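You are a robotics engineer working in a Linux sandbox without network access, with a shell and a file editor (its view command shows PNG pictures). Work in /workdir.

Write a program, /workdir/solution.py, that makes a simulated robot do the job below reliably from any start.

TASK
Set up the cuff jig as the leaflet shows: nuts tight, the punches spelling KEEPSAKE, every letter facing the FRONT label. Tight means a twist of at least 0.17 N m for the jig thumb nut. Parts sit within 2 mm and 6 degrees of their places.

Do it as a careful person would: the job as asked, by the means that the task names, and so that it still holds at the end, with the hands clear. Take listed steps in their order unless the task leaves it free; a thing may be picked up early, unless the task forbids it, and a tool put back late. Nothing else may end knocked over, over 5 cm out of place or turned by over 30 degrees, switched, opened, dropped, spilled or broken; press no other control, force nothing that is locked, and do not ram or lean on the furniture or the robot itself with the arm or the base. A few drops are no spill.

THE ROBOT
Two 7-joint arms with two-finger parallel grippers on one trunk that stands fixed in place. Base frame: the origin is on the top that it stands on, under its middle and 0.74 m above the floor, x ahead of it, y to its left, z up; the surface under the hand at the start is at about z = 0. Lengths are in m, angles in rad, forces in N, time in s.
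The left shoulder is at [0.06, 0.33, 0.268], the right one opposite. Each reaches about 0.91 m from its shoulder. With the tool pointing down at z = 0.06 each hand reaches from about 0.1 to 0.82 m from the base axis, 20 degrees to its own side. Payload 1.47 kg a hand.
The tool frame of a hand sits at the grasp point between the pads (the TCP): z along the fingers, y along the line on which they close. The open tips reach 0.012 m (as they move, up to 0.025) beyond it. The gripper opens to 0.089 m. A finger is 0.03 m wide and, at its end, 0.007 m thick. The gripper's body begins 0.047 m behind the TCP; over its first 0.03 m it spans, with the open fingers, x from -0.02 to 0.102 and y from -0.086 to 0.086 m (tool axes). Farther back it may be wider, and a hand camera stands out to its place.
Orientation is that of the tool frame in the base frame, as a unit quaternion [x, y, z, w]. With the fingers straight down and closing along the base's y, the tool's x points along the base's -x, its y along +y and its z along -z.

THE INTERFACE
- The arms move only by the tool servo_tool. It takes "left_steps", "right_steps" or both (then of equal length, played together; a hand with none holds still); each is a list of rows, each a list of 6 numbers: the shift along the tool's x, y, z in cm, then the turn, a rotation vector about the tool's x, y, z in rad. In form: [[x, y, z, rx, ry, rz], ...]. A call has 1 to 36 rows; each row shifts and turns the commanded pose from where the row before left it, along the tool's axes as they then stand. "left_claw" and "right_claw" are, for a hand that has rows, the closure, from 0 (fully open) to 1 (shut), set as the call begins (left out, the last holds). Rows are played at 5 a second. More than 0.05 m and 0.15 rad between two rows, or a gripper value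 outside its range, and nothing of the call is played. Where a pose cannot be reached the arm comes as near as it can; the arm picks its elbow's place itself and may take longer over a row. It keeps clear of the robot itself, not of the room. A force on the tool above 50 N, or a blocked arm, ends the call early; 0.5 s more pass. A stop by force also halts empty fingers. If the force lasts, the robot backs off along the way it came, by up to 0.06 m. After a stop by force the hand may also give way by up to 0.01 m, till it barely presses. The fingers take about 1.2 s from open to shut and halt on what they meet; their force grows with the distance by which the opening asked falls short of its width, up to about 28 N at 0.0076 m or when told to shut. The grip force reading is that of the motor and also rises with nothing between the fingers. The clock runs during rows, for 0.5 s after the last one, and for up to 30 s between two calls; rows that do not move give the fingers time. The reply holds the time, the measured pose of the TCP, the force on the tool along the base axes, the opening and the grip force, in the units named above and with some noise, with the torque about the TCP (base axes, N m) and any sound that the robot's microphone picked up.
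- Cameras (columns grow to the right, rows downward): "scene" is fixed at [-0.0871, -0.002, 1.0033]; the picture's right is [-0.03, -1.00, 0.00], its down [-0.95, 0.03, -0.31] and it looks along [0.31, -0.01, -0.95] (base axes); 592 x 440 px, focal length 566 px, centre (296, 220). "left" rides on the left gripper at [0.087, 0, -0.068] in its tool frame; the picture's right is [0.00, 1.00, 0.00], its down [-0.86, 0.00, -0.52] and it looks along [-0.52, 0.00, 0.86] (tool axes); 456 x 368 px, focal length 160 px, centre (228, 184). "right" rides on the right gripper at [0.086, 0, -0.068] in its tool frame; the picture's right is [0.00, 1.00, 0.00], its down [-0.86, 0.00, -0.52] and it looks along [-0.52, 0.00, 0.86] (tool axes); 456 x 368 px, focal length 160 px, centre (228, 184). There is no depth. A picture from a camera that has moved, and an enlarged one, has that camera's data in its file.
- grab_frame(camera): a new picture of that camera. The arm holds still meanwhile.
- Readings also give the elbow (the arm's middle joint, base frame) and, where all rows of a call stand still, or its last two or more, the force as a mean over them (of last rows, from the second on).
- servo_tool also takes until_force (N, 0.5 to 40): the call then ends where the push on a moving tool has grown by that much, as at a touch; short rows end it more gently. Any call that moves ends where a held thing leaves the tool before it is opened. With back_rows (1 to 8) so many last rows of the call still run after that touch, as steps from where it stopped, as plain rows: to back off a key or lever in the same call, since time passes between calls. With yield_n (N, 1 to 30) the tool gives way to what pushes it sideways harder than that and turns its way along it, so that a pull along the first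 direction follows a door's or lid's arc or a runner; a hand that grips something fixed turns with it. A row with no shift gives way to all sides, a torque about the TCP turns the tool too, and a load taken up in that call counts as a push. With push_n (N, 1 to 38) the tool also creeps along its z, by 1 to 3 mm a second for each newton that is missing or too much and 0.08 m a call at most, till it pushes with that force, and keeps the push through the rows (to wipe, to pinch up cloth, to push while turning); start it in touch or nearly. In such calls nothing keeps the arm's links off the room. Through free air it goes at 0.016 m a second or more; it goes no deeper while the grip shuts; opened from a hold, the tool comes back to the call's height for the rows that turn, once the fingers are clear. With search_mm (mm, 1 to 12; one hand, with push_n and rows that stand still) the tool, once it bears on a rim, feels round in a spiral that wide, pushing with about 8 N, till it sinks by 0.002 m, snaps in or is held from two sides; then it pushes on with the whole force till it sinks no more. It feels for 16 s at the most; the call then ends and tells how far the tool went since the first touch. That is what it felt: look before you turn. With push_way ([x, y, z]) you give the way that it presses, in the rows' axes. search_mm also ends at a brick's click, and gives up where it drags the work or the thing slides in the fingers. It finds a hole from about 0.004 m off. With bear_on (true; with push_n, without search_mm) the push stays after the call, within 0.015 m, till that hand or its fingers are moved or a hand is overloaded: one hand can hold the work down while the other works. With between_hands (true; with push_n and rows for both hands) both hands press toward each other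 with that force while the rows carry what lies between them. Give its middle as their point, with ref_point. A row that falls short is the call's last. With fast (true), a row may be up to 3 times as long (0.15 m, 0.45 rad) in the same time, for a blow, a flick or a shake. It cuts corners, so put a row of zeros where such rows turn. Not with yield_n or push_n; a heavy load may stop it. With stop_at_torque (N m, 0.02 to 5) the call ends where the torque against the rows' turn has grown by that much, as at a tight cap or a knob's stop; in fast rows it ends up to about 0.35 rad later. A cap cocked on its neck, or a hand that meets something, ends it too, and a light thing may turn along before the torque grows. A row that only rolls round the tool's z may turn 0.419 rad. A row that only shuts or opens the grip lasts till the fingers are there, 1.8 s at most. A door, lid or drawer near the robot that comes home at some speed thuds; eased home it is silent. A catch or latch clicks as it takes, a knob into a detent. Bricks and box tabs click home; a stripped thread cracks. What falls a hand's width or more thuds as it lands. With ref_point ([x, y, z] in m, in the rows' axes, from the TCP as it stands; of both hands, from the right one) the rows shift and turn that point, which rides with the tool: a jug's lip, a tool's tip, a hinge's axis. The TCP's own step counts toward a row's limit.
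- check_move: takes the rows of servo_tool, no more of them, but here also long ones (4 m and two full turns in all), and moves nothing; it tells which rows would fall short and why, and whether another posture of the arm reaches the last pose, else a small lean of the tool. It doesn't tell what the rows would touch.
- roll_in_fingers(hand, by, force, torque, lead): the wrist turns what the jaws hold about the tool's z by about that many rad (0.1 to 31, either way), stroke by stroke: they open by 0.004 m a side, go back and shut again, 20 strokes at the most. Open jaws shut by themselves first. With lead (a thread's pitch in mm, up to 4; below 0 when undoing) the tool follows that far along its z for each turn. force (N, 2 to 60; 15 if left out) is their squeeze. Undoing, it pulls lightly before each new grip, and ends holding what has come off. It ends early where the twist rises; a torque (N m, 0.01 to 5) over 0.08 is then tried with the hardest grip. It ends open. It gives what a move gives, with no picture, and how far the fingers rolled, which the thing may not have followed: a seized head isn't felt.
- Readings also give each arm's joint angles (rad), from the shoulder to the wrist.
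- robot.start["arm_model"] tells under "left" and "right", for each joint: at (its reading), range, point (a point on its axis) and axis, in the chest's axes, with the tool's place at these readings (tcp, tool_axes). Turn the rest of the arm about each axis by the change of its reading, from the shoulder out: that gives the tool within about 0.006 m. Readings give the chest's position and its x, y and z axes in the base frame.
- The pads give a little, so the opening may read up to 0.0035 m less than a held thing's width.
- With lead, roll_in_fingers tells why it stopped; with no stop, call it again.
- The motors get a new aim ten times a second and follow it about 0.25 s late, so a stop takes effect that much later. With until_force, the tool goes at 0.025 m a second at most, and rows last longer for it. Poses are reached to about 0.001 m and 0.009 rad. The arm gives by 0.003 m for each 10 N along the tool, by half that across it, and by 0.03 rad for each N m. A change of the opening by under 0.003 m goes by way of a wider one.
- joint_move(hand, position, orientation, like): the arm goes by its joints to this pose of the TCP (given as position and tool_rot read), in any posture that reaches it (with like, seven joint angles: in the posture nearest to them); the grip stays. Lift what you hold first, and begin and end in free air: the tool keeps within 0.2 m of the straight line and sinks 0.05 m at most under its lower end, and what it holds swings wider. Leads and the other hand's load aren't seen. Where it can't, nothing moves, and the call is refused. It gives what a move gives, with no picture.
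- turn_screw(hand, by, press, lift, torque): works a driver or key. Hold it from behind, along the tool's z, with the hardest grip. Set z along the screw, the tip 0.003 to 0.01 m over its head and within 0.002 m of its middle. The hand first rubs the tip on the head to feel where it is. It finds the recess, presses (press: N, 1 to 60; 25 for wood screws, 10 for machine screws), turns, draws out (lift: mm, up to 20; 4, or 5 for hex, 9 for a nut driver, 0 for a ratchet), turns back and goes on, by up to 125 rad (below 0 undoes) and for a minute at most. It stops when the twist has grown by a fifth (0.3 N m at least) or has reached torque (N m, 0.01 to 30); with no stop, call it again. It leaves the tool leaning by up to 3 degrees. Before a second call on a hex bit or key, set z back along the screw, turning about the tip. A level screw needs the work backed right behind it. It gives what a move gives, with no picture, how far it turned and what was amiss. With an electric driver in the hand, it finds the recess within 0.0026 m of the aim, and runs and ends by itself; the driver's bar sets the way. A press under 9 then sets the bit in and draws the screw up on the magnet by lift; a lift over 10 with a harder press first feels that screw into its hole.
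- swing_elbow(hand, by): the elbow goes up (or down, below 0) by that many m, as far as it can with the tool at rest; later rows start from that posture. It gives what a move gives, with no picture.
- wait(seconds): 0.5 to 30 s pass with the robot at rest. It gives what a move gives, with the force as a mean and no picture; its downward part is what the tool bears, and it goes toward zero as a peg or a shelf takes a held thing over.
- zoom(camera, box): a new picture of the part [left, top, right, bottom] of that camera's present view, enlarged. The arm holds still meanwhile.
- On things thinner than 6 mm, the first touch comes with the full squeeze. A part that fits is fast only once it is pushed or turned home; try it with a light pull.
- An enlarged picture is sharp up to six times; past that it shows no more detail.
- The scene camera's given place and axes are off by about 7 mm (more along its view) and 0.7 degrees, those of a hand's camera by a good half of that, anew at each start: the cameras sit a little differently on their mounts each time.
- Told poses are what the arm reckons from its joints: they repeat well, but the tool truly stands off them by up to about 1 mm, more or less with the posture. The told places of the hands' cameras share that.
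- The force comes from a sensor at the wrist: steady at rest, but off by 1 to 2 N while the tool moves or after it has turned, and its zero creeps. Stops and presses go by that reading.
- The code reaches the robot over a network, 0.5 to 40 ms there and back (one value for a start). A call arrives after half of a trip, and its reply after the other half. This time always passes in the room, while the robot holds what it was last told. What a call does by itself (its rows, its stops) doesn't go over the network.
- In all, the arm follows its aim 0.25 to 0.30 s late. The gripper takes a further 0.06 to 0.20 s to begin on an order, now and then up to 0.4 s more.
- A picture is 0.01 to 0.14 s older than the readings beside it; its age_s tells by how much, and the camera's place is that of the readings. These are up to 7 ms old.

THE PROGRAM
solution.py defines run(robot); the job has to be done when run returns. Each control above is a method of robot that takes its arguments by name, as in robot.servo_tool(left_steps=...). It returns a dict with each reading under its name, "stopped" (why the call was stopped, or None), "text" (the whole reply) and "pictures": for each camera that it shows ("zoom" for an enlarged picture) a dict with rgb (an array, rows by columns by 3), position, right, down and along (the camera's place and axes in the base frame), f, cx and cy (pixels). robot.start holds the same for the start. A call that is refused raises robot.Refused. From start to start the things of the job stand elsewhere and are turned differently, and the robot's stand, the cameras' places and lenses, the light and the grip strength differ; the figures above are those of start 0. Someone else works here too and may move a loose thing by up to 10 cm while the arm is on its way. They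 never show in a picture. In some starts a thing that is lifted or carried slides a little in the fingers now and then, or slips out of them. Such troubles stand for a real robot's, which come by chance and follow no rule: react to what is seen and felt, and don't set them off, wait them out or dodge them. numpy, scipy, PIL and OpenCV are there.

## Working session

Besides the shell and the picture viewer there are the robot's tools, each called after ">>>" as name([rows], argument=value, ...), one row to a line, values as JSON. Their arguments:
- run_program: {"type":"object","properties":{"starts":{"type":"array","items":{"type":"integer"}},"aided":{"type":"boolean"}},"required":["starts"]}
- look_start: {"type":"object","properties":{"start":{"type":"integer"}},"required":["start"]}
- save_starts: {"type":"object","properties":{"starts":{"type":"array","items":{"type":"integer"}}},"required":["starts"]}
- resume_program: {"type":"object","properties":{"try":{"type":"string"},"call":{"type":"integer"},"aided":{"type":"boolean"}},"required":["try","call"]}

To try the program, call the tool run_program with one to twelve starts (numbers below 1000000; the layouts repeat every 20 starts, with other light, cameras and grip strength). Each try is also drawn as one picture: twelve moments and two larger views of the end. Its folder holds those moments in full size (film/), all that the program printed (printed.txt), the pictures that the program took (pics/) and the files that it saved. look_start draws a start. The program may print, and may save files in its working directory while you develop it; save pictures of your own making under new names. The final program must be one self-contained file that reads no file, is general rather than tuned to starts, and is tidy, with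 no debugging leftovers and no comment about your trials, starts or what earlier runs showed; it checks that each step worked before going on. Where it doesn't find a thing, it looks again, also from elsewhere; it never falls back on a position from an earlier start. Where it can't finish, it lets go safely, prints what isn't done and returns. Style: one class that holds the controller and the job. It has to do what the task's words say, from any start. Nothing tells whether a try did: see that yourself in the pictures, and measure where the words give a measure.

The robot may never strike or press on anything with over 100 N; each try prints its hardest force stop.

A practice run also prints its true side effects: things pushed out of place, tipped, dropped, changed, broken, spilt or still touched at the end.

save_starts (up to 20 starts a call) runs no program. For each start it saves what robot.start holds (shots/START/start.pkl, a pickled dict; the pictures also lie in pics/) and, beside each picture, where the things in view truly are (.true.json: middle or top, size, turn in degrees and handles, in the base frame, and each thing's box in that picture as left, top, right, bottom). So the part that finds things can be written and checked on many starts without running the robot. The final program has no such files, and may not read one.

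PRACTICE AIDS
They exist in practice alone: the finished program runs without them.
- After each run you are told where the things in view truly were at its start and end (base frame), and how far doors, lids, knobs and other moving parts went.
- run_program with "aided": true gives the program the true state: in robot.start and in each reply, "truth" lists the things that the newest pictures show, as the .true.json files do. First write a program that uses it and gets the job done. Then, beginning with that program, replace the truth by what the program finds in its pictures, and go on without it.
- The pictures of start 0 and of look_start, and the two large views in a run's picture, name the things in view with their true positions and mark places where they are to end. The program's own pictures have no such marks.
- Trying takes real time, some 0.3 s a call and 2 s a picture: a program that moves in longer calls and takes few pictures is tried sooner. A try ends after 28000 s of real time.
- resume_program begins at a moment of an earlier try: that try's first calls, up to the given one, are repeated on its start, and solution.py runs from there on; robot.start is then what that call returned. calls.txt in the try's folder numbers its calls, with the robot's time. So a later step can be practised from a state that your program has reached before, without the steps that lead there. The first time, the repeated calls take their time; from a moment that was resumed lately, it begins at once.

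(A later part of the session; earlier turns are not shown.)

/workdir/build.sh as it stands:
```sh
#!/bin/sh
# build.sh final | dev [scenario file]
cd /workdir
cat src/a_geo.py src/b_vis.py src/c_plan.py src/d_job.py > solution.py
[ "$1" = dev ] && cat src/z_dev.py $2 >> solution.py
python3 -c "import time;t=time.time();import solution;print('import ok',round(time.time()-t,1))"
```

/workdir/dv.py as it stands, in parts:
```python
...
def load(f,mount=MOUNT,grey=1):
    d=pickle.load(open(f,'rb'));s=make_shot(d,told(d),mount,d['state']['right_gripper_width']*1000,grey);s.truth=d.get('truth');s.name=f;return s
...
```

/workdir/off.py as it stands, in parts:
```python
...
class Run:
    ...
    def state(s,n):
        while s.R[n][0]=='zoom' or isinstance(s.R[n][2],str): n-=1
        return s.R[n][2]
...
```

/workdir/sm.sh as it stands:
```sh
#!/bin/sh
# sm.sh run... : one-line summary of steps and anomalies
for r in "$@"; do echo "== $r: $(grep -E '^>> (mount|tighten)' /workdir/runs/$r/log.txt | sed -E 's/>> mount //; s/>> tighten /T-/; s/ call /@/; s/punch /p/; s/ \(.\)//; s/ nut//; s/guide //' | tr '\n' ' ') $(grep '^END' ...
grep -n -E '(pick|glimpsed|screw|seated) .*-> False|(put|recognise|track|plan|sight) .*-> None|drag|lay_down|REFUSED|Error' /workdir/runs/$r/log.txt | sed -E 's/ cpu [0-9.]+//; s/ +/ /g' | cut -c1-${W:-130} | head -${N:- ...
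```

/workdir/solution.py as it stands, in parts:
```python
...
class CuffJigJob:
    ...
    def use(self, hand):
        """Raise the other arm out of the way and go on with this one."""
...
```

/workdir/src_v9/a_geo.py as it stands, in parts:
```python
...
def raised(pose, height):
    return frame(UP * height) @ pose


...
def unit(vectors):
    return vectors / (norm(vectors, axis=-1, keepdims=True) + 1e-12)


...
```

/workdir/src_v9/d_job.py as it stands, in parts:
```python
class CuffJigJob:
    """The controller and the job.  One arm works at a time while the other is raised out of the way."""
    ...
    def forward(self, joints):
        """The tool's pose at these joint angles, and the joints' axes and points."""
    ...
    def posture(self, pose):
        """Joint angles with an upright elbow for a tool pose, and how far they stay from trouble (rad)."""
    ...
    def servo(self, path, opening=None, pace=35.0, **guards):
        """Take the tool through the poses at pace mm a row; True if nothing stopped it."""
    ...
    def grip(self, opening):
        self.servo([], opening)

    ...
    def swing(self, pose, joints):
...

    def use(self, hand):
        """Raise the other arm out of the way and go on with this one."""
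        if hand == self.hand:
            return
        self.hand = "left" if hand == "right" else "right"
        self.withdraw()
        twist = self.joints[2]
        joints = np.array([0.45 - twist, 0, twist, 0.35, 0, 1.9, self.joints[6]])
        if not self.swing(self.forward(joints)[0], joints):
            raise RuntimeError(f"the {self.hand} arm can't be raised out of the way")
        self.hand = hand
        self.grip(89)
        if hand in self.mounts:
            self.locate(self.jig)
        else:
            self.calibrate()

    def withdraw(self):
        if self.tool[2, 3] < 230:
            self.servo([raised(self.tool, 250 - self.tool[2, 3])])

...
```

>>> run_program(starts=[146,150,151,152,153,154,155,156,157,158,159])

```text
start 146: the program ran to its end; ended at 1123 s after 460 calls; force stops 0; side effects: none; picture: runs/044_start146/film.png
truly, at the start (base frame, m): copper cuff blank middle [0.335, -0.12, 0.021], turned -90.0 degrees; blue guide bar middle [0.394, -0.346, 0.026], turned 101.0 degrees; cuff punch middle [0.26, 0.113, 0.047], turned -90.0 degrees; cuff punch middle [0.2, 0.147, 0.047], turned -90.0 degrees; cuff punch middle [0.26, 0.045, 0.047], turned -90.0 degrees; cuff punch middle [0.2, 0.079, 0.047], turned -90.0 degrees; cuff punch middle [0.26, 0.147, 0.047], turned -90.0 degrees; cuff punch middle [0.2, 0.113, 0.047], turned -90.0 degrees; cuff punch middle [0.2, 0.045, 0.047], turned -90.0 degrees; cuff punch middle [0.26, 0.079, 0.047], turned -90.0 degrees; jig thumb nut middle [0.235, -0.29, 0.015], turned -90.0 degrees; jig thumb nut middle [0.235, -0.355, 0.015], turned -90.0 degrees; cuff jig leaflet middle [0.542, -0.12, 0.133], turned -90.0 degrees; grey work board middle [0.275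, -0.12, 0.015], turned -90.0 degrees; cuff jig middle [0.2, -0.12, 0.042], turned -90.0 degrees
truly, at the end (base frame, m): copper cuff blank middle [0.2, -0.12, 0.036], turned -90.0 degrees; blue guide bar middle [0.201, -0.119, 0.052], turned -90.0 degrees; cuff punch middle [0.201, -0.155, 0.072], turned -90.0 degrees; cuff punch middle [0.2, -0.169, 0.072], turned -90.0 degrees; cuff punch middle [0.201, -0.085, 0.072], turned -90.0 degrees; cuff punch middle [0.201, -0.112, 0.072], turned -90.0 degrees; cuff punch middle [0.2, -0.127, 0.072], turned -90.0 degrees; cuff punch middle [0.2, -0.14, 0.072], turned -90.0 degrees; cuff punch middle [0.201, -0.07, 0.072], turned -90.0 degrees; cuff punch middle [0.201, -0.099, 0.072], turned -90.0 degrees; jig thumb nut middle [0.201, -0.028, 0.069], turned 176.0 degrees; jig thumb nut middle [0.2, -0.212, 0.069], turned -46.0 degrees; cuff jig middle [0.2, -0.12, 0.042], turned -90.0 degrees; grey work board middle [0.275, -0.12, 0.015], turned -90.0 degrees; cuff jig leaflet middle [0.542, -0.12, 0.133], turned -90.0 degrees

start 150: the program ran to its end; ended at 1318 s after 568 calls; force stops 0; side effects: none; picture: runs/044_start150/film.png
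truly, at the start (base frame, m): copper cuff blank middle [0.335, -0.12, 0.021], turned -90.0 degrees; blue guide bar middle [0.359, -0.37, 0.023], turned 79.0 degrees; cuff punch middle [0.26, 0.113, 0.047], turned -90.0 degrees; cuff punch middle [0.2, 0.147, 0.047], turned -90.0 degrees; cuff punch middle [0.26, 0.045, 0.047], turned -90.0 degrees; cuff punch middle [0.2, 0.079, 0.047], turned -90.0 degrees; cuff punch middle [0.26, 0.147, 0.047], turned -90.0 degrees; cuff punch middle [0.2, 0.113, 0.047], turned -90.0 degrees; cuff punch middle [0.2, 0.045, 0.047], turned -90.0 degrees; cuff punch middle [0.26, 0.079, 0.047], turned -90.0 degrees; jig thumb nut middle [0.235, -0.29, 0.015], turned -90.0 degrees; jig thumb nut middle [0.223, -0.368, 0.015], turned -51.0 degrees; cuff jig leaflet middle [0.548, -0.116, 0.133], turned -90.0 degrees; grey work board middle [0.275, -0.12, 0.015], turned -90.0 degrees; cuff jig middle [0.2, -0.12, 0.042], turned -90.0 degrees
truly, at the end (base frame, m): copper cuff blank middle [0.208, -0.122, 0.036], turned -89.0 degrees; blue guide bar middle [0.207, -0.122, 0.052], turned 91.0 degrees; cuff punch middle [0.208, -0.158, 0.072], turned -89.0 degrees; cuff punch middle [0.209, -0.172, 0.072], turned -89.0 degrees; cuff punch middle [0.207, -0.088, 0.072], turned -88.0 degrees; cuff punch middle [0.207, -0.116, 0.072], turned -89.0 degrees; cuff punch middle [0.208, -0.13, 0.072], turned -89.0 degrees; cuff punch middle [0.207, -0.144, 0.072], turned -88.0 degrees; cuff punch middle [0.206, -0.073, 0.072], turned -88.0 degrees; cuff punch middle [0.207, -0.102, 0.072], turned -88.0 degrees; jig thumb nut middle [0.205, -0.03, 0.069], turned 26.0 degrees; jig thumb nut middle [0.209, -0.214, 0.069], turned 71.0 degrees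; cuff jig middle [0.207, -0.122, 0.042], turned -89.0 degrees; grey work board middle [0.275, -0.12, 0.015], turned -90.0 degrees; cuff jig leaflet middle [0.548, -0.116, 0.133], turned -90.0 degrees

start 151: the program ran to its end; ended at 0 s after 1 calls; force stops 0; side effects: none; picture: runs/044_start151/film.png
truly, at the start (base frame, m): copper cuff blank middle [0.435, -0.07, 0.021], turned -90.0 degrees; blue guide bar middle [0.481, -0.295, 0.025], turned -111.0 degrees; cuff punch middle [0.36, 0.163, 0.047], turned -90.0 degrees; cuff punch middle [0.3, 0.197, 0.047], turned -90.0 degrees; cuff punch middle [0.36, 0.095, 0.047], turned -90.0 degrees; cuff punch middle [0.3, 0.129, 0.047], turned -90.0 degrees; cuff punch middle [0.36, 0.197, 0.047], turned -90.0 degrees; cuff punch middle [0.3, 0.163, 0.047], turned -90.0 degrees; cuff punch middle [0.3, 0.095, 0.047], turned -90.0 degrees; cuff punch middle [0.36, 0.129, 0.047], turned -90.0 degrees; jig thumb nut middle [0.345, -0.248, 0.015], turned -36.0 degrees; jig thumb nut middle [0.335, -0.305, 0.015], turned -90.0 degrees; cuff jig middle [0.3, -0.07, 0.042], turned -90.0 degrees; grey work board middle [0.375, -0.07, 0.015], turned -90.0 degrees; cuff jig leaflet middle [0.642, -0.07, 0.133], turned -90.0 degrees
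truly, at the end (base frame, m): copper cuff blank middle [0.435, -0.07, 0.021], turned -90.0 degrees; blue guide bar middle [0.481, -0.295, 0.025], turned -111.0 degrees; cuff punch middle [0.36, 0.163, 0.047], turned -90.0 degrees; cuff punch middle [0.3, 0.197, 0.047], turned -90.0 degrees; cuff punch middle [0.36, 0.095, 0.047], turned -90.0 degrees; cuff punch middle [0.3, 0.129, 0.047], turned -90.0 degrees; cuff punch middle [0.36, 0.197, 0.047], turned -90.0 degrees; cuff punch middle [0.3, 0.163, 0.047], turned -90.0 degrees; cuff punch middle [0.3, 0.095, 0.047], turned -90.0 degrees; cuff punch middle [0.36, 0.129, 0.047], turned -90.0 degrees; jig thumb nut middle [0.345, -0.248, 0.015], turned -36.0 degrees; jig thumb nut middle [0.335, -0.305, 0.015], turned -90.0 degrees; cuff jig middle [0.3, -0.07, 0.042], turned -90.0 degrees; grey work board middle [0.375, -0.07, 0.015], turned -90.0 degrees; cuff jig leaflet middle [0.642, -0.07, 0.133], turned -90.0 degrees
Stopped: the left arm can't be raised out of the way. Not done: mount blank, mount guide bar, mount left nut, mount right nut, tighten left nut, tighten right nut, mount punch 1 (K), mount punch 2 (E), mount punch 3 (E), mount punch 4 (P), mount punch 5 (S), mount punch 6 (A), mount punch 7 (K), mount punch 8 (E)

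start 152: the program ran to its end; ended at 1061 s after 451 calls; force stops 0; side effects: none; picture: runs/044_start152/film.png
truly, at the start (base frame, m): copper cuff blank middle [0.435, -0.02, 0.021], turned -90.0 degrees; blue guide bar middle [0.49, -0.2, 0.026], turned -90.0 degrees; cuff punch middle [0.36, 0.213, 0.047], turned -90.0 degrees; cuff punch middle [0.3, 0.247, 0.047], turned -90.0 degrees; cuff punch middle [0.36, 0.145, 0.047], turned -90.0 degrees; cuff punch middle [0.3, 0.179, 0.047], turned -90.0 degrees; cuff punch middle [0.36, 0.247, 0.047], turned -90.0 degrees; cuff punch middle [0.3, 0.213, 0.047], turned -90.0 degrees; cuff punch middle [0.3, 0.145, 0.047], turned -90.0 degrees; cuff punch middle [0.36, 0.179, 0.047], turned -90.0 degrees; jig thumb nut middle [0.349, -0.205, 0.015], turned -50.0 degrees; jig thumb nut middle [0.349, -0.269, 0.015], turned -13.0 degrees; cuff jig leaflet middle [0.642, -0.02, 0.133], turned -90.0 degrees; grey work board middle [0.375, -0.02, 0.015], turned -90.0 degrees; cuff jig middle [0.3, -0.02, 0.042], turned -90.0 degrees
truly, at the end (base frame, m): copper cuff blank middle [0.3, -0.02, 0.036], turned -90.0 degrees; blue guide bar middle [0.3, -0.02, 0.052], turned -90.0 degrees; cuff punch middle [0.3, -0.055, 0.072], turned -90.0 degrees; cuff punch middle [0.3, -0.069, 0.072], turned -90.0 degrees; cuff punch middle [0.3, 0.015, 0.072], turned -90.0 degrees; cuff punch middle [0.3, -0.013, 0.072], turned -90.0 degrees; cuff punch middle [0.3, -0.027, 0.072], turned -90.0 degrees; cuff punch middle [0.3, -0.041, 0.072], turned -89.0 degrees; cuff punch middle [0.3, 0.029, 0.072], turned -90.0 degrees; cuff punch middle [0.3, 0.001, 0.072], turned -90.0 degrees; jig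 thumb nut middle [0.3, -0.112, 0.069], turned -35.0 degrees; jig thumb nut middle [0.3, 0.072, 0.069], turned 11.0 degrees; cuff jig middle [0.3, -0.02, 0.042], turned -90.0 degrees; grey work board middle [0.375, -0.02, 0.015], turned -90.0 degrees; cuff jig leaflet middle [0.642, -0.02, 0.133], turned -90.0 degrees

start 153: the program ran to its end; ended at 1155 s after 485 calls; force stops 0; side effects: none; picture: runs/044_start153/film.png
truly, at the start (base frame, m): copper cuff blank middle [0.385, -0.12, 0.021], turned -90.0 degrees; blue guide bar middle [0.325, -0.103, 0.018], turned 84.0 degrees; cuff punch middle [0.31, 0.113, 0.047], turned -90.0 degrees; cuff punch middle [0.25, 0.147, 0.047], turned -90.0 degrees; cuff punch middle [0.31, 0.045, 0.047], turned -90.0 degrees; cuff punch middle [0.25, 0.079, 0.047], turned -90.0 degrees; cuff punch middle [0.31, 0.147, 0.047], turned -90.0 degrees; cuff punch middle [0.25, 0.113, 0.047], turned -90.0 degrees; cuff punch middle [0.25, 0.045, 0.047], turned -90.0 degrees; cuff punch middle [0.31, 0.079, 0.047], turned -90.0 degrees; jig thumb nut middle [0.285, -0.29, 0.015], turned -90.0 degrees; jig thumb nut middle [0.285, -0.355, 0.015], turned -90.0 degrees; cuff jig leaflet middle [0.592, -0.137, 0.133], turned -90.0 degrees; grey work board middle [0.325, -0.12, 0.015], turned -90.0 degrees; cuff jig middle [0.25, -0.12, 0.042], turned -90.0 degrees
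truly, at the end (base frame, m): copper cuff blank middle [0.25, -0.12, 0.036], turned -90.0 degrees; blue guide bar middle [0.25, -0.12, 0.052], turned 90.0 degrees; cuff punch middle [0.25, -0.155, 0.072], turned -90.0 degrees; cuff punch middle [0.25, -0.169, 0.072], turned -90.0 degrees; cuff punch middle [0.25, -0.085, 0.072], turned -91.0 degrees; cuff punch middle [0.25, -0.113, 0.072], turned -90.0 degrees; cuff punch middle [0.25, -0.127, 0.072], turned -90.0 degrees; cuff punch middle [0.25, -0.141, 0.072], turned -90.0 degrees; cuff punch middle [0.25, -0.07, 0.072], turned -90.0 degrees; cuff punch middle [0.25, -0.099, 0.072], turned -90.0 degrees; jig thumb nut middle [0.25, -0.028, 0.069], turned -141.0 degrees; jig thumb nut middle [0.25, -0.212, 0.069], turned -56.0 degrees; cuff jig middle [0.25, -0.12, 0.042], turned -90.0 degrees; grey work board middle [0.325, -0.12, 0.015], turned -90.0 degrees; cuff jig leaflet middle [0.592, -0.137, 0.133], turned -90.0 degrees

start 154: the program ran to its end; ended at 1211 s after 492 calls; force stops 0; side effects: none; picture: runs/044_start154/film.png
truly, at the start (base frame, m): copper cuff blank middle [0.335, -0.12, 0.021], turned -90.0 degrees; blue guide bar middle [0.387, -0.369, 0.026], turned 179.0 degrees; cuff punch middle [0.26, 0.113, 0.047], turned -90.0 degrees; cuff punch middle [0.2, 0.147, 0.047], turned -90.0 degrees; cuff punch middle [0.26, 0.045, 0.047], turned -90.0 degrees; cuff punch middle [0.2, 0.079, 0.047], turned -90.0 degrees; cuff punch middle [0.26, 0.147, 0.047], turned -90.0 degrees; cuff punch middle [0.2, 0.113, 0.047], turned -90.0 degrees; cuff punch middle [0.2, 0.045, 0.047], turned -90.0 degrees; cuff punch middle [0.26, 0.079, 0.047], turned -90.0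 degrees; jig thumb nut middle [0.235, -0.29, 0.015], turned -90.0 degrees; jig thumb nut middle [0.235, -0.355, 0.015], turned -90.0 degrees; cuff jig leaflet middle [0.542, -0.12, 0.133], turned -90.0 degrees; grey work board middle [0.275, -0.12, 0.015], turned -90.0 degrees; cuff jig middle [0.2, -0.12, 0.042], turned -90.0 degrees
truly, at the end (base frame, m): copper cuff blank middle [0.2, -0.119, 0.036], turned 90.0 degrees; blue guide bar middle [0.2, -0.119, 0.052], turned 90.0 degrees; cuff punch middle [0.2, -0.154, 0.072], turned -90.0 degrees; cuff punch middle [0.199, -0.168, 0.072], turned -90.0 degrees; cuff punch middle [0.2, -0.084, 0.072], turned -90.0 degrees; cuff punch middle [0.2, -0.112, 0.072], turned -90.0 degrees; cuff punch middle [0.2, -0.126, 0.072], turned -90.0 degrees; cuff punch middle [0.2, -0.141, 0.072], turned -91.0 degrees; cuff punch middle [0.2, -0.07, 0.072], turned -90.0 degrees; cuff punch middle [0.2, -0.098, 0.072], turned -91.0 degrees; jig thumb nut middle [0.2, -0.212, 0.069], turned -70.0 degrees; jig thumb nut middle [0.2, -0.028, 0.069], turned 15.0 degrees; cuff jig middle [0.2, -0.12, 0.042], turned -90.0 degrees; grey work board middle [0.275, -0.12, 0.015], turned -90.0 degrees; cuff jig leaflet middle [0.542, -0.12, 0.133], turned -90.0 degrees

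start 155: the program ran to its end; ended at 1205 s after 521 calls; force stops 0; side effects: none; picture: runs/044_start155/film.png
truly, at the start (base frame, m): copper cuff blank middle [0.335, -0.12, 0.021], turned -90.0 degrees; blue guide bar middle [0.408, -0.188, 0.024], turned 96.0 degrees; cuff punch middle [0.26, 0.113, 0.047], turned -90.0 degrees; cuff punch middle [0.2, 0.147, 0.047], turned -90.0 degrees; cuff punch middle [0.26, 0.045, 0.047], turned -90.0 degrees; cuff punch middle [0.2, 0.079, 0.047], turned -90.0 degrees; cuff punch middle [0.26, 0.147, 0.047], turned -90.0 degrees; cuff punch middle [0.2, 0.113, 0.047], turned -90.0 degrees; cuff punch middle [0.2, 0.045, 0.047], turned -90.0 degrees; cuff punch middle [0.26, 0.079, 0.047], turned -90.0 degrees; jig thumb nut middle [0.235, -0.29, 0.015], turned -90.0 degrees; jig thumb nut middle [0.235, -0.355, 0.015], turned -90.0 degrees; cuff jig leaflet middle [0.548, -0.139, 0.133], turned -89.0 degrees; grey work board middle [0.275, -0.12, 0.015], turned -90.0 degrees; cuff jig middle [0.2, -0.12, 0.042], turned -90.0 degrees
truly, at the end (base frame, m): copper cuff blank middle [0.201, -0.12, 0.036], turned -90.0 degrees; blue guide bar middle [0.201, -0.12, 0.052], turned 90.0 degrees; cuff punch middle [0.201, -0.155, 0.072], turned -90.0 degrees; cuff punch middle [0.201, -0.169, 0.072], turned -90.0 degrees; cuff punch middle [0.201, -0.085, 0.072], turned -90.0 degrees; cuff punch middle [0.201, -0.113, 0.072], turned -91.0 degrees; cuff punch middle [0.201, -0.127, 0.072], turned -90.0 degrees; cuff punch middle [0.2, -0.141, 0.072], turned -90.0 degrees; cuff punch middle [0.201, -0.071, 0.072], turned -90.0 degrees; cuff punch middle [0.2, -0.099, 0.072], turned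 -90.0 degrees; jig thumb nut middle [0.2, -0.212, 0.069], turned -87.0 degrees; jig thumb nut middle [0.2, -0.028, 0.069], turned 159.0 degrees; cuff jig middle [0.2, -0.12, 0.042], turned -90.0 degrees; grey work board middle [0.275, -0.12, 0.015], turned -90.0 degrees; cuff jig leaflet middle [0.548, -0.139, 0.133], turned -89.0 degrees

start 156: the program ran to its end; ended at 1182 s after 482 calls; force stops 0; side effects: none; picture: runs/044_start156/film.png
truly, at the start (base frame, m): copper cuff blank middle [0.335, -0.12, 0.021], turned -90.0 degrees; blue guide bar middle [0.399, -0.369, 0.026], turned 178.0 degrees; cuff punch middle [0.26, 0.113, 0.047], turned -90.0 degrees; cuff punch middle [0.2, 0.147, 0.047], turned -90.0 degrees; cuff punch middle [0.26, 0.045, 0.047], turned -90.0 degrees; cuff punch middle [0.2, 0.079, 0.047], turned -90.0 degrees; cuff punch middle [0.26, 0.147, 0.047], turned -90.0 degrees; cuff punch middle [0.2, 0.113, 0.047], turned -90.0 degrees; cuff punch middle [0.2, 0.045, 0.047], turned -90.0 degrees; cuff punch middle [0.26, 0.079, 0.047], turned -90.0 degrees; jig thumb nut middle [0.244, -0.266, 0.015], turned 39.0 degrees; jig thumb nut middle [0.235, -0.355, 0.015], turned -90.0 degrees; cuff jig leaflet middle [0.541, -0.102, 0.133], turned -89.0 degrees; grey work board middle [0.275, -0.12, 0.015], turned -90.0 degrees; cuff jig middle [0.2, -0.12, 0.042], turned -90.0 degrees
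truly, at the end (base frame, m): blue guide bar middle [0.2, -0.12, 0.052], turned -90.0 degrees; cuff punch middle [0.2, -0.155, 0.072], turned -90.0 degrees; cuff punch middle [0.2, -0.169, 0.072], turned -90.0 degrees; cuff punch middle [0.2, -0.085, 0.072], turned -90.0 degrees; cuff punch middle [0.2, -0.113, 0.072], turned -90.0 degrees; cuff punch middle [0.2, -0.127, 0.072], turned -90.0 degrees; cuff punch middle [0.201, -0.141, 0.072], turned -90.0 degrees; cuff punch middle [0.2, -0.071, 0.072], turned -90.0 degrees; cuff punch middle [0.2, -0.099, 0.072], turned -90.0 degrees; jig thumb nut middle [0.2, -0.212, 0.069], turned 60.0 degrees; jig thumb nut middle [0.2, -0.028, 0.069], turned 126.0 degrees; cuff jig middle [0.2, -0.12, 0.042], turned -90.0 degrees; grey work board middle [0.275, -0.12, 0.015], turned -90.0 degrees; cuff jig leaflet middle [0.541, -0.102, 0.133], turned -89.0 degrees

start 157: the program ran to its end; ended at 1143 s after 464 calls; force stops 0; side effects: none; picture: runs/044_start157/film.png
truly, at the start (base frame, m): copper cuff blank middle [0.335, -0.12, 0.021], turned -90.0 degrees; blue guide bar middle [0.337, -0.428, 0.017], turned 12.0 degrees; cuff punch middle [0.26, 0.113, 0.047], turned -90.0 degrees; cuff punch middle [0.2, 0.147, 0.047], turned -90.0 degrees; cuff punch middle [0.26, 0.045, 0.047], turned -90.0 degrees; cuff punch middle [0.2, 0.079, 0.047], turned -90.0 degrees; cuff punch middle [0.26, 0.147, 0.047], turned -90.0 degrees; cuff punch middle [0.2, 0.113, 0.047], turned -90.0 degrees; cuff punch middle [0.2, 0.045, 0.047], turned -90.0 degrees; cuff punch middle [0.26, 0.079, 0.047], turned -90.0 degrees; jig thumb nut middle [0.235, -0.29, 0.015], turned -90.0 degrees; jig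 thumb nut middle [0.235, -0.355, 0.015], turned -90.0 degrees; cuff jig leaflet middle [0.543, -0.096, 0.133], turned -88.0 degrees; grey work board middle [0.275, -0.12, 0.015], turned -90.0 degrees; cuff jig middle [0.2, -0.12, 0.042], turned -90.0 degrees
truly, at the end (base frame, m): copper cuff blank middle [0.2, -0.12, 0.036], turned -90.0 degrees; blue guide bar middle [0.199, -0.12, 0.052], turned -90.0 degrees; cuff punch middle [0.199, -0.155, 0.072], turned -90.0 degrees; cuff punch middle [0.199, -0.169, 0.072], turned -90.0 degrees; cuff punch middle [0.2, -0.085, 0.072], turned -90.0 degrees; cuff punch middle [0.2, -0.113, 0.072], turned -90.0 degrees; cuff punch middle [0.199, -0.127, 0.072], turned -90.0 degrees; cuff punch middle [0.199, -0.141, 0.072], turned -90.0 degrees; cuff punch middle [0.199, -0.07, 0.072], turned -90.0 degrees; cuff punch middle [0.2, -0.099, 0.072], turned -90.0 degrees; jig thumb nut middle [0.2, -0.212, 0.069], turned -49.0 degrees; jig thumb nut middle [0.2, -0.028, 0.069], turned 122.0 degrees; cuff jig middle [0.2, -0.12, 0.042], turned -90.0 degrees; grey work board middle [0.275, -0.12, 0.015], turned -90.0 degrees; cuff jig leaflet middle [0.543, -0.096, 0.133], turned -88.0 degrees

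start 158: the program ran to its end; ended at 1197 s after 494 calls; force stops 0; side effects: none; picture: runs/044_start158/film.png
truly, at the start (base frame, m): copper cuff blank middle [0.335, -0.12, 0.021], turned -90.0 degrees; blue guide bar middle [0.4, -0.388, 0.018], turned 173.0 degrees; cuff punch middle [0.26, 0.113, 0.047], turned -90.0 degrees; cuff punch middle [0.2, 0.147, 0.047], turned -90.0 degrees; cuff punch middle [0.26, 0.045, 0.047], turned -90.0 degrees; cuff punch middle [0.2, 0.079, 0.047], turned -90.0 degrees; cuff punch middle [0.26, 0.147, 0.047], turned -90.0 degrees; cuff punch middle [0.2, 0.113, 0.047], turned -90.0 degrees; cuff punch middle [0.2, 0.045, 0.047], turned -90.0 degrees; cuff punch middle [0.26, 0.079, 0.047], turned -90.0 degrees; jig thumb nut middle [0.247, -0.28, 0.015], turned -91.0 degrees; jig thumb nut middle [0.235, -0.355, 0.015], turned -90.0 degrees; cuff jig leaflet middle [0.542, -0.107, 0.133], turned -91.0 degrees; grey work board middle [0.275, -0.12, 0.015], turned -90.0 degrees; cuff jig middle [0.2, -0.12, 0.042], turned -90.0 degrees
truly, at the end (base frame, m): copper cuff blank middle [0.2, -0.119, 0.036], turned 90.0 degrees; blue guide bar middle [0.2, -0.12, 0.052], turned -90.0 degrees; cuff punch middle [0.2, -0.155, 0.072], turned -90.0 degrees; cuff punch middle [0.2, -0.169, 0.072], turned -90.0 degrees; cuff punch middle [0.2, -0.085, 0.072], turned -90.0 degrees; cuff punch middle [0.2, -0.113, 0.072], turned -90.0 degrees; cuff punch middle [0.2, -0.127, 0.072], turned -89.0 degrees; cuff punch middle [0.2, -0.141, 0.072], turned -90.0 degrees; cuff punch middle [0.2, -0.071, 0.072], turned -90.0 degrees; cuff punch middle [0.2, -0.099, 0.072], turned -90.0 degrees;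 jig thumb nut middle [0.2, -0.028, 0.069], turned 10.0 degrees; jig thumb nut middle [0.2, -0.212, 0.069], turned -57.0 degrees; cuff jig middle [0.2, -0.12, 0.042], turned -90.0 degrees; grey work board middle [0.275, -0.12, 0.015], turned -90.0 degrees; cuff jig leaflet middle [0.542, -0.107, 0.133], turned -91.0 degrees

start 159: the program ran to its end; ended at 1216 s after 502 calls; force stops 0; side effects: none; picture: runs/044_start159/film.png
truly, at the start (base frame, m): copper cuff blank middle [0.335, -0.12, 0.021], turned -90.0 degrees; blue guide bar middle [0.342, -0.304, 0.023], turned 47.0 degrees; cuff punch middle [0.26, 0.113, 0.047], turned -90.0 degrees; cuff punch middle [0.2, 0.147, 0.047], turned -90.0 degrees; cuff punch middle [0.26, 0.045, 0.047], turned -90.0 degrees; cuff punch middle [0.2, 0.079, 0.047], turned -90.0 degrees; cuff punch middle [0.26, 0.147, 0.047], turned -90.0 degrees; cuff punch middle [0.2, 0.113, 0.047], turned -90.0 degrees; cuff punch middle [0.2, 0.045, 0.047], turned -90.0 degrees; cuff punch middle [0.26, 0.079, 0.047], turned -90.0 degrees; jig thumb nut middle [0.235, -0.29, 0.015], turned -90.0 degrees; jig thumb nut middle [0.235, -0.355, 0.015], turned -90.0 degrees; cuff jig leaflet middle [0.543, -0.111, 0.133], turned -90.0 degrees; grey work board middle [0.275, -0.12, 0.015], turned -90.0 degrees; cuff jig middle [0.2, -0.12, 0.042], turned -90.0 degrees
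truly, at the end (base frame, m): copper cuff blank middle [0.2, -0.12, 0.036], turned 90.0 degrees; blue guide bar middle [0.2, -0.12, 0.052], turned 90.0 degrees; cuff punch middle [0.2, -0.155, 0.072], turned -90.0 degrees; cuff punch middle [0.2, -0.169, 0.072], turned -90.0 degrees; cuff punch middle [0.2, -0.085, 0.072], turned -90.0 degrees; cuff punch middle [0.2, -0.113, 0.072], turned -90.0 degrees; cuff punch middle [0.2, -0.127, 0.072], turned -90.0 degrees; cuff punch middle [0.2, -0.141, 0.072], turned -89.0 degrees; cuff punch middle [0.2, -0.071, 0.072], turned -90.0 degrees; cuff punch middle [0.2, -0.099, 0.072], turned -90.0 degrees; jig thumb nut middle [0.2, -0.028, 0.069], turned 101.0 degrees; jig thumb nut middle [0.2, -0.212, 0.069], turned -94.0 degrees; cuff jig middle [0.2, -0.12, 0.042], turned -90.0 degrees; grey work board middle [0.275, -0.12, 0.015], turned -90.0 degrees; cuff jig leaflet middle [0.543, -0.111, 0.133], turned -90.0 degrees
```

```bash
cd /workdir && cmp solution.py sol_044.py && cat runs/044_start151/calls.txt; cat > src/s_up.py <<'E'
def scenario(job):
    for h in ('left','right'):
        print(h, job.state[h+'_joint angles'], job.state[h+'_position'], job.state[h+'_elbow'])
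    print(job.arms['left']['range'])
    try: job.use("right")
    except RuntimeError as e: print(e)
E
./build.sh dev src/s_up.py
```

```text
import ok 1.0cat: runs/044_start151/calls.txt: No such file or directory
```

>>> run_program(starts=[151], aided=true)

```text
start 151: the program ran to its end; ended at 0 s after 1 calls; force stops 0; side effects: none; picture: runs/045_start151/film.png
truly, at the start (base frame, m): copper cuff blank middle [0.435, -0.07, 0.021], turned -90.0 degrees; blue guide bar middle [0.481, -0.295, 0.025], turned -111.0 degrees; cuff punch middle [0.36, 0.163, 0.047], turned -90.0 degrees; cuff punch middle [0.3, 0.197, 0.047], turned -90.0 degrees; cuff punch middle [0.36, 0.095, 0.047], turned -90.0 degrees; cuff punch middle [0.3, 0.129, 0.047], turned -90.0 degrees; cuff punch middle [0.36, 0.197, 0.047], turned -90.0 degrees; cuff punch middle [0.3, 0.163, 0.047], turned -90.0 degrees; cuff punch middle [0.3, 0.095, 0.047], turned -90.0 degrees; cuff punch middle [0.36, 0.129, 0.047], turned -90.0 degrees; jig thumb nut middle [0.345, -0.248, 0.015], turned -36.0 degrees; jig thumb nut middle [0.335, -0.305, 0.015], turned -90.0 degrees; cuff jig middle [0.3, -0.07, 0.042], turned -90.0 degrees; grey work board middle [0.375, -0.07, 0.015], turned -90.0 degrees; cuff jig leaflet middle [0.642, -0.07, 0.133], turned -90.0 degrees
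truly, at the end (base frame, m): copper cuff blank middle [0.435, -0.07, 0.021], turned -90.0 degrees; blue guide bar middle [0.481, -0.295, 0.025], turned -111.0 degrees; cuff punch middle [0.36, 0.163, 0.047], turned -90.0 degrees; cuff punch middle [0.3, 0.197, 0.047], turned -90.0 degrees; cuff punch middle [0.36, 0.095, 0.047], turned -90.0 degrees; cuff punch middle [0.3, 0.129, 0.047], turned -90.0 degrees; cuff punch middle [0.36, 0.197, 0.047], turned -90.0 degrees; cuff punch middle [0.3, 0.163, 0.047], turned -90.0 degrees; cuff punch middle [0.3, 0.095, 0.047], turned -90.0 degrees; cuff punch middle [0.36, 0.129, 0.047], turned -90.0 degrees; jig thumb nut middle [0.345, -0.248, 0.015], turned -36.0 degrees; jig thumb nut middle [0.335, -0.305, 0.015], turned -90.0 degrees; cuff jig middle [0.3, -0.07, 0.042], turned -90.0 degrees; grey work board middle [0.375, -0.07, 0.015], turned -90.0 degrees; cuff jig leaflet middle [0.642, -0.07, 0.133], turned -90.0 degrees
left [0.721, -0.506, -0.389, 2.332, -0.194, 1.29, -2.71] [0.3917, 0.2465, 0.2792] [-0.002, 0.4109, 0.5478]
right [0.763, -0.237, -0.093, 2.11, -0.023, 1.267, -2.464] [0.3832, -0.0796, 0.2902] [0.0511, -0.3461, 0.565]
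[[-3.05433, 3.05433], [-2.02458, 2.05949], [-3.05433, 3.05433], [-0.05236, 3.15905], [-3.05433, 3.05433], [-1.65806, 3.10669], [-3.05433, 3.05433]]
the left arm can't be raised out of the way
```

```bash
cd /workdir && cut -c1-400 runs/045_start151/log.txt; echo; grep -h REFUSED runs/0[234]*/log.txt | sed -E 's/^ *[0-9]+ //; s/\[[^]]*\]$//; s/[0-9.]+/N/g' | sort | uniq -c | sort -rn | cut -c1-260 | head
```

```text
    1 joint_move REFUSED it found no way there; nothing moved [0.363, 0.184, 0.813]
END 0.0 [('blank', False), ('guide bar', False), ('left nut', False), ('right nut', False), ('punch 1 (K)', False), ('punch 2 (E)', False), ('punch 3 (E)', False), ('punch 4 (P)', False), ('punch 5 (S)', False), ('punch 6 (A)', False), ('punch 7 (K)', False), ('punch 8 (E)', False)] [False, False]

      4 joint_move REFUSED it found no way there; nothing moved 
```

```bash
cd /workdir && cat > t33.py <<'E'
exec(open('off.py').read())
np.set_printoptions(precision=2,suppress=True,linewidth=200)
seen={}
for p in sorted(glob.glob('runs/0[234]*/rec.pkl')):
    f=open(p,'rb'); s=pickle.load(f)
    if s['t']>0: continue
    try: n,k,o=pickle.load(f)
    except EOFError: continue
    if n!='joint_move' or k['hand']!='left': continue
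    seen[p.split('start')[1][:-8]]=(s,k,o)
rows=sorted(seen.items(),key=lambda kv:kv[1][0]['left_position'][2])
print(len(rows))
for name,(s,k,o) in rows[:10]+rows[-2:]:
    job=CuffJigJob(Record(start=s)); job.hand='left'
    q0=np.array(s['left_joint angles']); q1=np.array(k['like'])
    P_=np.array([job.forward(q)[0][:3,3] for q in np.linspace(q0,q1,30)])
    d=unit(P_[-1]-P_[0]); dev=norm(np.cross(P_-P_[0],d),axis=1).max(); dev2=norm(P_-np.linspace(P_[0],P_[-1],30),axis=1).max()
    print(name,s['left_position'],q0,'dev %.0f %.0f'%(dev,dev2),'REFUSED' if isinstance(o,str) else (np.array(o['left_joint angles']),o['t']))
E
python3 t33.py
```

```text
45
57 [0.557, 0.3533, 0.2513] [ 1.15  0.25 -1.3   1.87  0.26  1.21  2.9 ] dev 133 137 (array([ 1.54,  0.  , -1.09,  0.35, -0.  ,  1.9 ,  2.9 ]), 2.6)
60 [0.4463, 0.2431, 0.2517] [ 0.45 -0.27 -0.21  2.24 -0.06  1.16 -2.87] dev 115 120 (array([ 0.53, -0.04, -0.07,  0.42, -0.01,  1.87, -2.86]), 3.0)
83 [0.5203, 0.3597, 0.2518] [ 1.24  1.08 -1.91  1.93  1.    1.68  2.34] dev 172 181 (array([ 2.1 ,  0.03, -1.8 ,  0.36,  0.15,  1.9 ,  2.31]), 2.7)
123 [0.4112, 0.2122, 0.2555] [ 0.41 -0.35 -0.07  2.31 -0.03  1.18 -2.79] dev 108 116 (array([ 0.46,  0.  , -0.01,  0.34,  0.  ,  1.9 , -2.79]), 3.0)
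119 [0.4123, 0.21, 0.2588] [ 0.41 -0.35 -0.07  2.3  -0.03  1.19 -2.79] dev 107 115 (array([ 0.46,  0.  , -0.01,  0.35, -0.  ,  1.9 , -2.78]), 3.0)
68 [0.4037, 0.2279, 0.2596] [ 0.41 -0.4  -0.1   2.34 -0.04  1.2  -2.81] dev 105 114 (array([ 0.48, -0.01, -0.03,  0.37,  0.01,  1.89, -2.81]), 3.0)
61 [0.4743, 0.3427, 0.2601] [-1.   -0.33  0.87  2.16  0.27  1.21  2.88] dev 125 132 (array([-0.5 ,  0.01,  0.97,  0.34, -0.03,  1.9 ,  2.89]), 2.8)
65 [0.46, 0.4399, 0.2622] [-0.42 -0.2   0.14  2.16  0.03  1.19  2.85] dev 133 137 (array([ 0.12, -0.02,  0.3 ,  0.38,  0.02,  1.88,  2.85]), 2.8)
46 [0.4365, 0.2341, 0.264] [ 0.53 -0.3  -0.25  2.24 -0.08  1.2  -2.82] dev 109 114 (array([ 0.59, -0.  , -0.14,  0.35, -0.01,  1.9 , -2.82]), 2.9)
118 [0.4023, 0.2286, 0.2747] [ 0.43 -0.41 -0.12  2.31 -0.05  1.25 -2.81] dev 99 109 (array([ 0.5 , -0.  , -0.05,  0.35,  0.  ,  1.9 , -2.81]), 3.0)
43 [0.3854, 0.2567, 0.3545] [ 0.32 -0.48 -0.07  2.13 -0.04  1.49 -2.88] dev 70 80 (array([ 0.44,  0.01,  0.01,  0.33, -0.  ,  1.91, -2.88]), 2.8)
103 [0.3382, 0.1983, 0.357] [ 0.37 -0.57  0.05  2.19  0.03  1.52 -2.73] dev 60 76 (array([ 0.4 , -0.01,  0.05,  0.37, -0.  ,  1.89, -2.72]), 3.1)
```

```bash
cd /workdir && grep -B2 -A2 REFUSED runs/0[23]*/log.txt | cut -c1-170 | head -24; cat > /tmp/e12.py <<'E'
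p='src/d_job.py'; s=open(p).read()
old=s[s.index('    def use(self, hand):'):s.index('        self.hand = hand\n        self.grip(89)')]
new='''    def park(self):
        """Stretch the arm upward; where that is refused, try from higher up and for another posture."""
        self.withdraw()
        for heading, bend in product((0.45, 0.3), (0.35, 0.45, 0.55)):
            twist = self.joints[2]
            joints = np.array([heading - twist, 0, twist, bend, 0, 1.9, self.joints[6]])
            if self.swing(self.forward(joints)[0], joints):
                return
            self.servo([raised(self.tool, 40)])
        raise RuntimeError(f"the {self.hand} arm can't be raised out of the way")

    def use(self, hand):
        """Raise the other arm out of the way and go on with this one."""
        if hand == self.hand:
            return
        self.hand = "left" if hand == "right" else "right"
        self.park()
'''
open(p,'w').write(s.replace(old,new))
E
python3 /tmp/e12.py && sed -n '/def park/,/def withdraw/p' src/d_job.py && ./build.sh dev
```

```text
runs/021_start30/log.txt-   plan punch 8 (E) -> ('grasp', array([  26.1,    0. ,   21.6,   -0. , -105. ,   -0. ]), 'rack', array([-51.,  30.,  39.,  -0.,  -0., -90.]))   
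runs/021_start30/log.txt-     . 23 servo r t 1321.1 [179.1 139.1 251.8  15.5   0.1   0.1] w 88.8 F [-1.9, -0.7, -0.4]   
runs/021_start30/log.txt:    24 joint_move REFUSED it found no way there; nothing moved [0.093, 0.207, 0.252]
runs/021_start30/log.txt-   pick punch 8 (E) -> False   cpu 0.0
runs/021_start30/log.txt-   seated punch 8 (E) -> False  [-396.3 -112.9  -66.  -119.6  -13.3 -117.7] cpu 0.0
--
runs/022_start47/log.txt->> locate rack call 1298
runs/022_start47/log.txt-     . 1299 servo r t 2384.0 [277.7 113.  164.9  -0.4  60.1  -0.5] w 10.1 F [-0.6, 0.2, 0.3]   
runs/022_start47/log.txt:    1300 joint_move REFUSED it found no way there; nothing moved [0.23, 0.096, 0.165]
runs/022_start47/log.txt-     . 1301 joint r t 2388.2 [ 230.4   96.5  151.9 -111.5    0.1    0.1] w 10.1 F [0.0, 0.3, -0.8]   
runs/022_start47/log.txt-     . 1302 zoom
--
runs/022_start47/log.txt->> locate rack call 1573
runs/022_start47/log.txt-     . 1574 servo r t 2902.9 [225.   80.  123.6  -0.3  60.   -0.3] w 10.1 F [-0.2, -0.3, 0.0]   
runs/022_start47/log.txt:    1575 joint_move REFUSED it found no way there; nothing moved [0.23, 0.096, 0.142]
runs/022_start47/log.txt-     . 1576 joint r t 2907.1 [ 230.1   96.7  141.9 -111.8   -0.    -0.2] w 10.1 F [0.0, -0.3, -0.5]   
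runs/022_start47/log.txt-     . 1577 zoom
    def park(self):
        """Stretch the arm upward; where that is refused, try from higher up and for another posture."""
        self.withdraw()
        for heading, bend in product((0.45, 0.3), (0.35, 0.45, 0.55)):
            twist = self.joints[2]
            joints = np.array([heading - twist, 0, twist, bend, 0, 1.9, self.joints[6]])
            if self.swing(self.forward(joints)[0], joints):
                return
            self.servo([raised(self.tool, 40)])
        raise RuntimeError(f"the {self.hand} arm can't be raised out of the way")

    def use(self, hand):
        """Raise the other arm out of the way and go on with this one."""
        if hand == self.hand:
            return
        self.hand = "left" if hand == "right" else "right"
        self.park()
        self.hand = hand
        self.grip(89)
        if hand in self.mounts:
            self.locate(self.jig)
        else:
            self.calibrate()

    def withdraw(self):
import ok 1.1
```

>>> run_program(starts=[151,150], aided=true)

```text
start 151: the program ran to its end; ended at 1302 s after 565 calls; force stops 0; side effects: none; picture: runs/046_start151/film.png
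truly, at the start (base frame, m): copper cuff blank middle [0.435, -0.07, 0.021], turned -90.0 degrees; blue guide bar middle [0.481, -0.295, 0.025], turned -111.0 degrees; cuff punch middle [0.36, 0.163, 0.047], turned -90.0 degrees; cuff punch middle [0.3, 0.197, 0.047], turned -90.0 degrees; cuff punch middle [0.36, 0.095, 0.047], turned -90.0 degrees; cuff punch middle [0.3, 0.129, 0.047], turned -90.0 degrees; cuff punch middle [0.36, 0.197, 0.047], turned -90.0 degrees; cuff punch middle [0.3, 0.163, 0.047], turned -90.0 degrees; cuff punch middle [0.3, 0.095, 0.047], turned -90.0 degrees; cuff punch middle [0.36, 0.129, 0.047], turned -90.0 degrees; jig thumb nut middle [0.345, -0.248, 0.015], turned -36.0 degrees; jig thumb nut middle [0.335, -0.305, 0.015], turned -90.0 degrees; cuff jig middle [0.3, -0.07, 0.042], turned -90.0 degrees; grey work board middle [0.375, -0.07, 0.015], turned -90.0 degrees; cuff jig leaflet middle [0.642, -0.07, 0.133], turned -90.0 degrees
truly, at the end (base frame, m): copper cuff blank middle [0.3, -0.07, 0.036], turned -90.0 degrees; blue guide bar middle [0.3, -0.07, 0.052], turned -90.0 degrees; cuff punch middle [0.299, -0.106, 0.072], turned -90.0 degrees; cuff punch middle [0.299, -0.119, 0.072], turned -90.0 degrees; cuff punch middle [0.3, -0.035, 0.072], turned -90.0 degrees; cuff punch middle [0.299, -0.063, 0.072], turned -90.0 degrees; cuff punch middle [0.3, -0.078, 0.072], turned -90.0 degrees; cuff punch middle [0.299, -0.091, 0.072], turned -90.0 degrees; cuff punch middle [0.299, -0.021, 0.072], turned -90.0 degrees; cuff punch middle [0.299, -0.05, 0.072], turned -90.0 degrees; jig thumb nut middle [0.3, -0.162, 0.069], turned 27.0 degrees; jig thumb nut middle [0.299, 0.022, 0.069], turned 95.0 degrees;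 cuff jig middle [0.3, -0.07, 0.042], turned -90.0 degrees; grey work board middle [0.375, -0.07, 0.015], turned -90.0 degrees; cuff jig leaflet middle [0.642, -0.07, 0.133], turned -90.0 degrees

start 150: the program ran to its end; ended at 1212 s after 525 calls; force stops 0; side effects: none; picture: runs/046_start150/film.png
truly, at the start (base frame, m): copper cuff blank middle [0.335, -0.12, 0.021], turned -90.0 degrees; blue guide bar middle [0.359, -0.37, 0.023], turned 79.0 degrees; cuff punch middle [0.26, 0.113, 0.047], turned -90.0 degrees; cuff punch middle [0.2, 0.147, 0.047], turned -90.0 degrees; cuff punch middle [0.26, 0.045, 0.047], turned -90.0 degrees; cuff punch middle [0.2, 0.079, 0.047], turned -90.0 degrees; cuff punch middle [0.26, 0.147, 0.047], turned -90.0 degrees; cuff punch middle [0.2, 0.113, 0.047], turned -90.0 degrees; cuff punch middle [0.2, 0.045, 0.047], turned -90.0 degrees; cuff punch middle [0.26, 0.079, 0.047], turned -90.0 degrees; jig thumb nut middle [0.235, -0.29, 0.015], turned -90.0 degrees; jig thumb nut middle [0.223, -0.368, 0.015], turned -51.0 degrees; cuff jig leaflet middle [0.548, -0.116, 0.133], turned -90.0 degrees; grey work board middle [0.275, -0.12, 0.015], turned -90.0 degrees; cuff jig middle [0.2, -0.12, 0.042], turned -90.0 degrees
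truly, at the end (base frame, m): copper cuff blank middle [0.2, -0.12, 0.036], turned -90.0 degrees; blue guide bar middle [0.2, -0.119, 0.052], turned 90.0 degrees; cuff punch middle [0.2, -0.154, 0.072], turned -90.0 degrees; cuff punch middle [0.2, -0.168, 0.072], turned -90.0 degrees; cuff punch middle [0.2, -0.085, 0.072], turned -90.0 degrees; cuff punch middle [0.2, -0.112, 0.072], turned -90.0 degrees; cuff punch middle [0.2, -0.126, 0.072], turned -89.0 degrees; cuff punch middle [0.2, -0.141, 0.072], turned -90.0 degrees; cuff punch middle [0.2, -0.071, 0.072], turned -90.0 degrees; cuff punch middle [0.2, -0.099, 0.072], turned -90.0 degrees; jig thumb nut middle [0.2, -0.028, 0.069], turned 81.0 degrees; jig thumb nut middle [0.2, -0.212, 0.069], turned -35.0 degrees; cuff jig middle [0.2, -0.12, 0.042], turned -90.0 degrees; grey work board middle [0.275, -0.12, 0.015], turned -90.0 degrees; cuff jig leaflet middle [0.548, -0.116, 0.133], turned -90.0 degrees
```

```bash
cd /workdir; head -5 runs/046_start151/log.txt | cut -c1-200; ./sm.sh 046_start151 046_start150; for r in 046_start151 046_start150; do grep -h "roll_" runs/$r/log.txt | sed -E 's/ +/ /g; s/ q \[[^]]*\]//; s/\{.head pan, tilt.: \[[^]]*\]//' | cut -c1-330; done
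```

```text
    1 joint_move REFUSED it found no way there; nothing moved [0.363, 0.184, 0.813]
     . 2 servo l t 1.0 [391.4 246.6 318.7   0.   -0.    0. ] w 88.9 F [0.2, -0.2, -0.4]   
     . 3 joint l t 3.8 [384.8 173.1 783.    7.  -40.4 -22.6] w 88.9 F [0.8, -0.7, 0.0]   
     . 4 servo r t 4.5 [383.2 -79.6 290.2   0.1   0.    0. ] w 88.9 F [-0.1, 0.0, -0.1]   
     . 5 joint r t 5.9 [ 340.7 -110.5  339.8   -2.    19.7    0.1] w 88.9 F [0.0, 0.0, -0.1]   
== 046_start151: blank@74 bar@140 left@181 right@212 T-left@245 T-right@283 p1@311 p2@328 p3@346 p4@364 p5@383 p5@423 p6@440 p7@458 p7@499 p8@516  END 1302.1 [] [np.True_, np.True_]
1: 1 joint_move REFUSED it found no way there; nothing moved [0.363, 0.184, 0.813]
607: put punch 5 (S) -> None 
610: seated punch 5 (S) -> False [-273.6 61.5 -43.8 0.2 -0.6 1.1]
659: seated punch 5 (S) -> False [-274.9 58.1 -24.4 6.9 0. 0.5]
747: put punch 7 (K) -> None 
750: seated punch 7 (K) -> False [-268. 59.9 -43.8 -0.1 -0.7 -0.1]
805: seated punch 7 (K) -> False [-268.3 60.9 -24.7 0. -0. -3. ]
875: glimpsed punch 8 (E) -> False 
== 046_start150: blank@86 bar@144 bar@163 left@205 right@239 T-left@272 T-right@310 p1@349 p2@379 p3@397 p4@417 p5@435 p6@453 p7@471 p8@489  END 1211.6 [] [np.True_, np.True_]
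73: recognise right nut -> None 
84: recognise right nut -> None 
195: pick guide bar -> False 
220: seated guide bar -> False [250.4 159.6 -29.6 27. -2.7 -11.1]
 . 255 roll_ r t 512.3 [299. 22.1 93.9 85.7 -0.9 -0.5] w 35.1 F [-0.1, 0.2, -0.1] T [-0.04, -0.01, -0.01] {'fingers rolled': 18.326, 'strokes': 7} 
 . 256 roll_ r t 572.7 [299. 22. 92.1 85.4 -0.9 -1.1] w 35.1 F [-0.2, 0.1, -0.4] T [-0.02, -0.01, -0.01] {'fingers rolled': 15.708, 'strokes': 6} 
 . 258 roll_ r t 607.3 [299.5 22.2 89.9 -96.5 -0.2 -0.3] w 34.3 F [-0.1, -0.2, 0.1] T [0.04, -0.03, 0.0] the twist at the wrist rose to the torque asked for {'fingers rolled': 4.049, 'strokes': 4} 
 . 293 roll_ r t 725.2 [ 300.5 -161.9 94.8 14.8 -0.1 0.6] w 36.7 F [0.1, 0.3, -0.3] T [-0.04, 0.03, 0.0] {'fingers rolled': 19.199, 'strokes': 7} 
 . 294 roll_ r t 785.5 [ 300.3 -161.5 92. 14.4 -0.1 -0. ] w 36.7 F [0.1, 0.5, -0.2] T [-0.07, 0.03, 0.0] {'fingers rolled': 15.708, 'strokes': 6} 
 . 295 roll_ r t 811.1 [ 299.5 -162.3 91.6 62.3 0. 0. ] w 35.9 F [0.2, 0.4, 0.0] T [-0.05, 0.04, 0.01] the twist at the wrist rose to the torque asked for {'fingers rolled': 2.513, 'strokes': 3} 
 . 282 roll_ r t 570.4 [199.9 -28. 93.1 44.7 0.1 -0.3] w 36.0 F [-0.8, 0.1, 0.1] T [-0.01, -0.11, 0.0] {'fingers rolled': 19.199, 'strokes': 7} 
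 . 283 roll_ r t 630.1 [200.3 -27.7 91.6 44.7 0.4 0.2] w 35.3 F [-0.6, 0.1, 0.2] T [-0.02, -0.1, 0.01] {'fingers rolled': 15.708, 'strokes': 6} 
 . 285 roll_ r t 656.6 [199.9 -27.9 91.3 79.4 -0.2 -0.1] w 35.3 F [0.3, -0.1, -0.2] T [0.02, 0.04, -0.01] the twist at the wrist rose to the torque asked for {'fingers rolled': 2.705, 'strokes': 3} 
 . 329 roll_ l t 798.3 [ 200.8 -211.4 92.8 -86. 0.7 -0.4] w 35.3 F [0.1, 1.0, -0.1] T [-0.16, 0.05, -0.02] {'fingers rolled': 19.024, 'strokes': 7} 
 . 330 roll_ l t 858.3 [ 200.8 -212. 90.7 -86.4 1.2 0.4] w 34.7 F [-0.1, 0.9, 0.0] T [-0.13, 0.03, -0.03] {'fingers rolled': 15.708, 'strokes': 6} 
 . 332 roll_ l t 891.1 [ 200.6 -211.2 90.7 71.4 0.5 0.3] w 35.3 F [0.2, -1.0, 0.4] T [0.15, 0.0, 0.02] the twist at the wrist rose to the torque asked for {'fingers rolled': 3.211, 'strokes': 4} 
```

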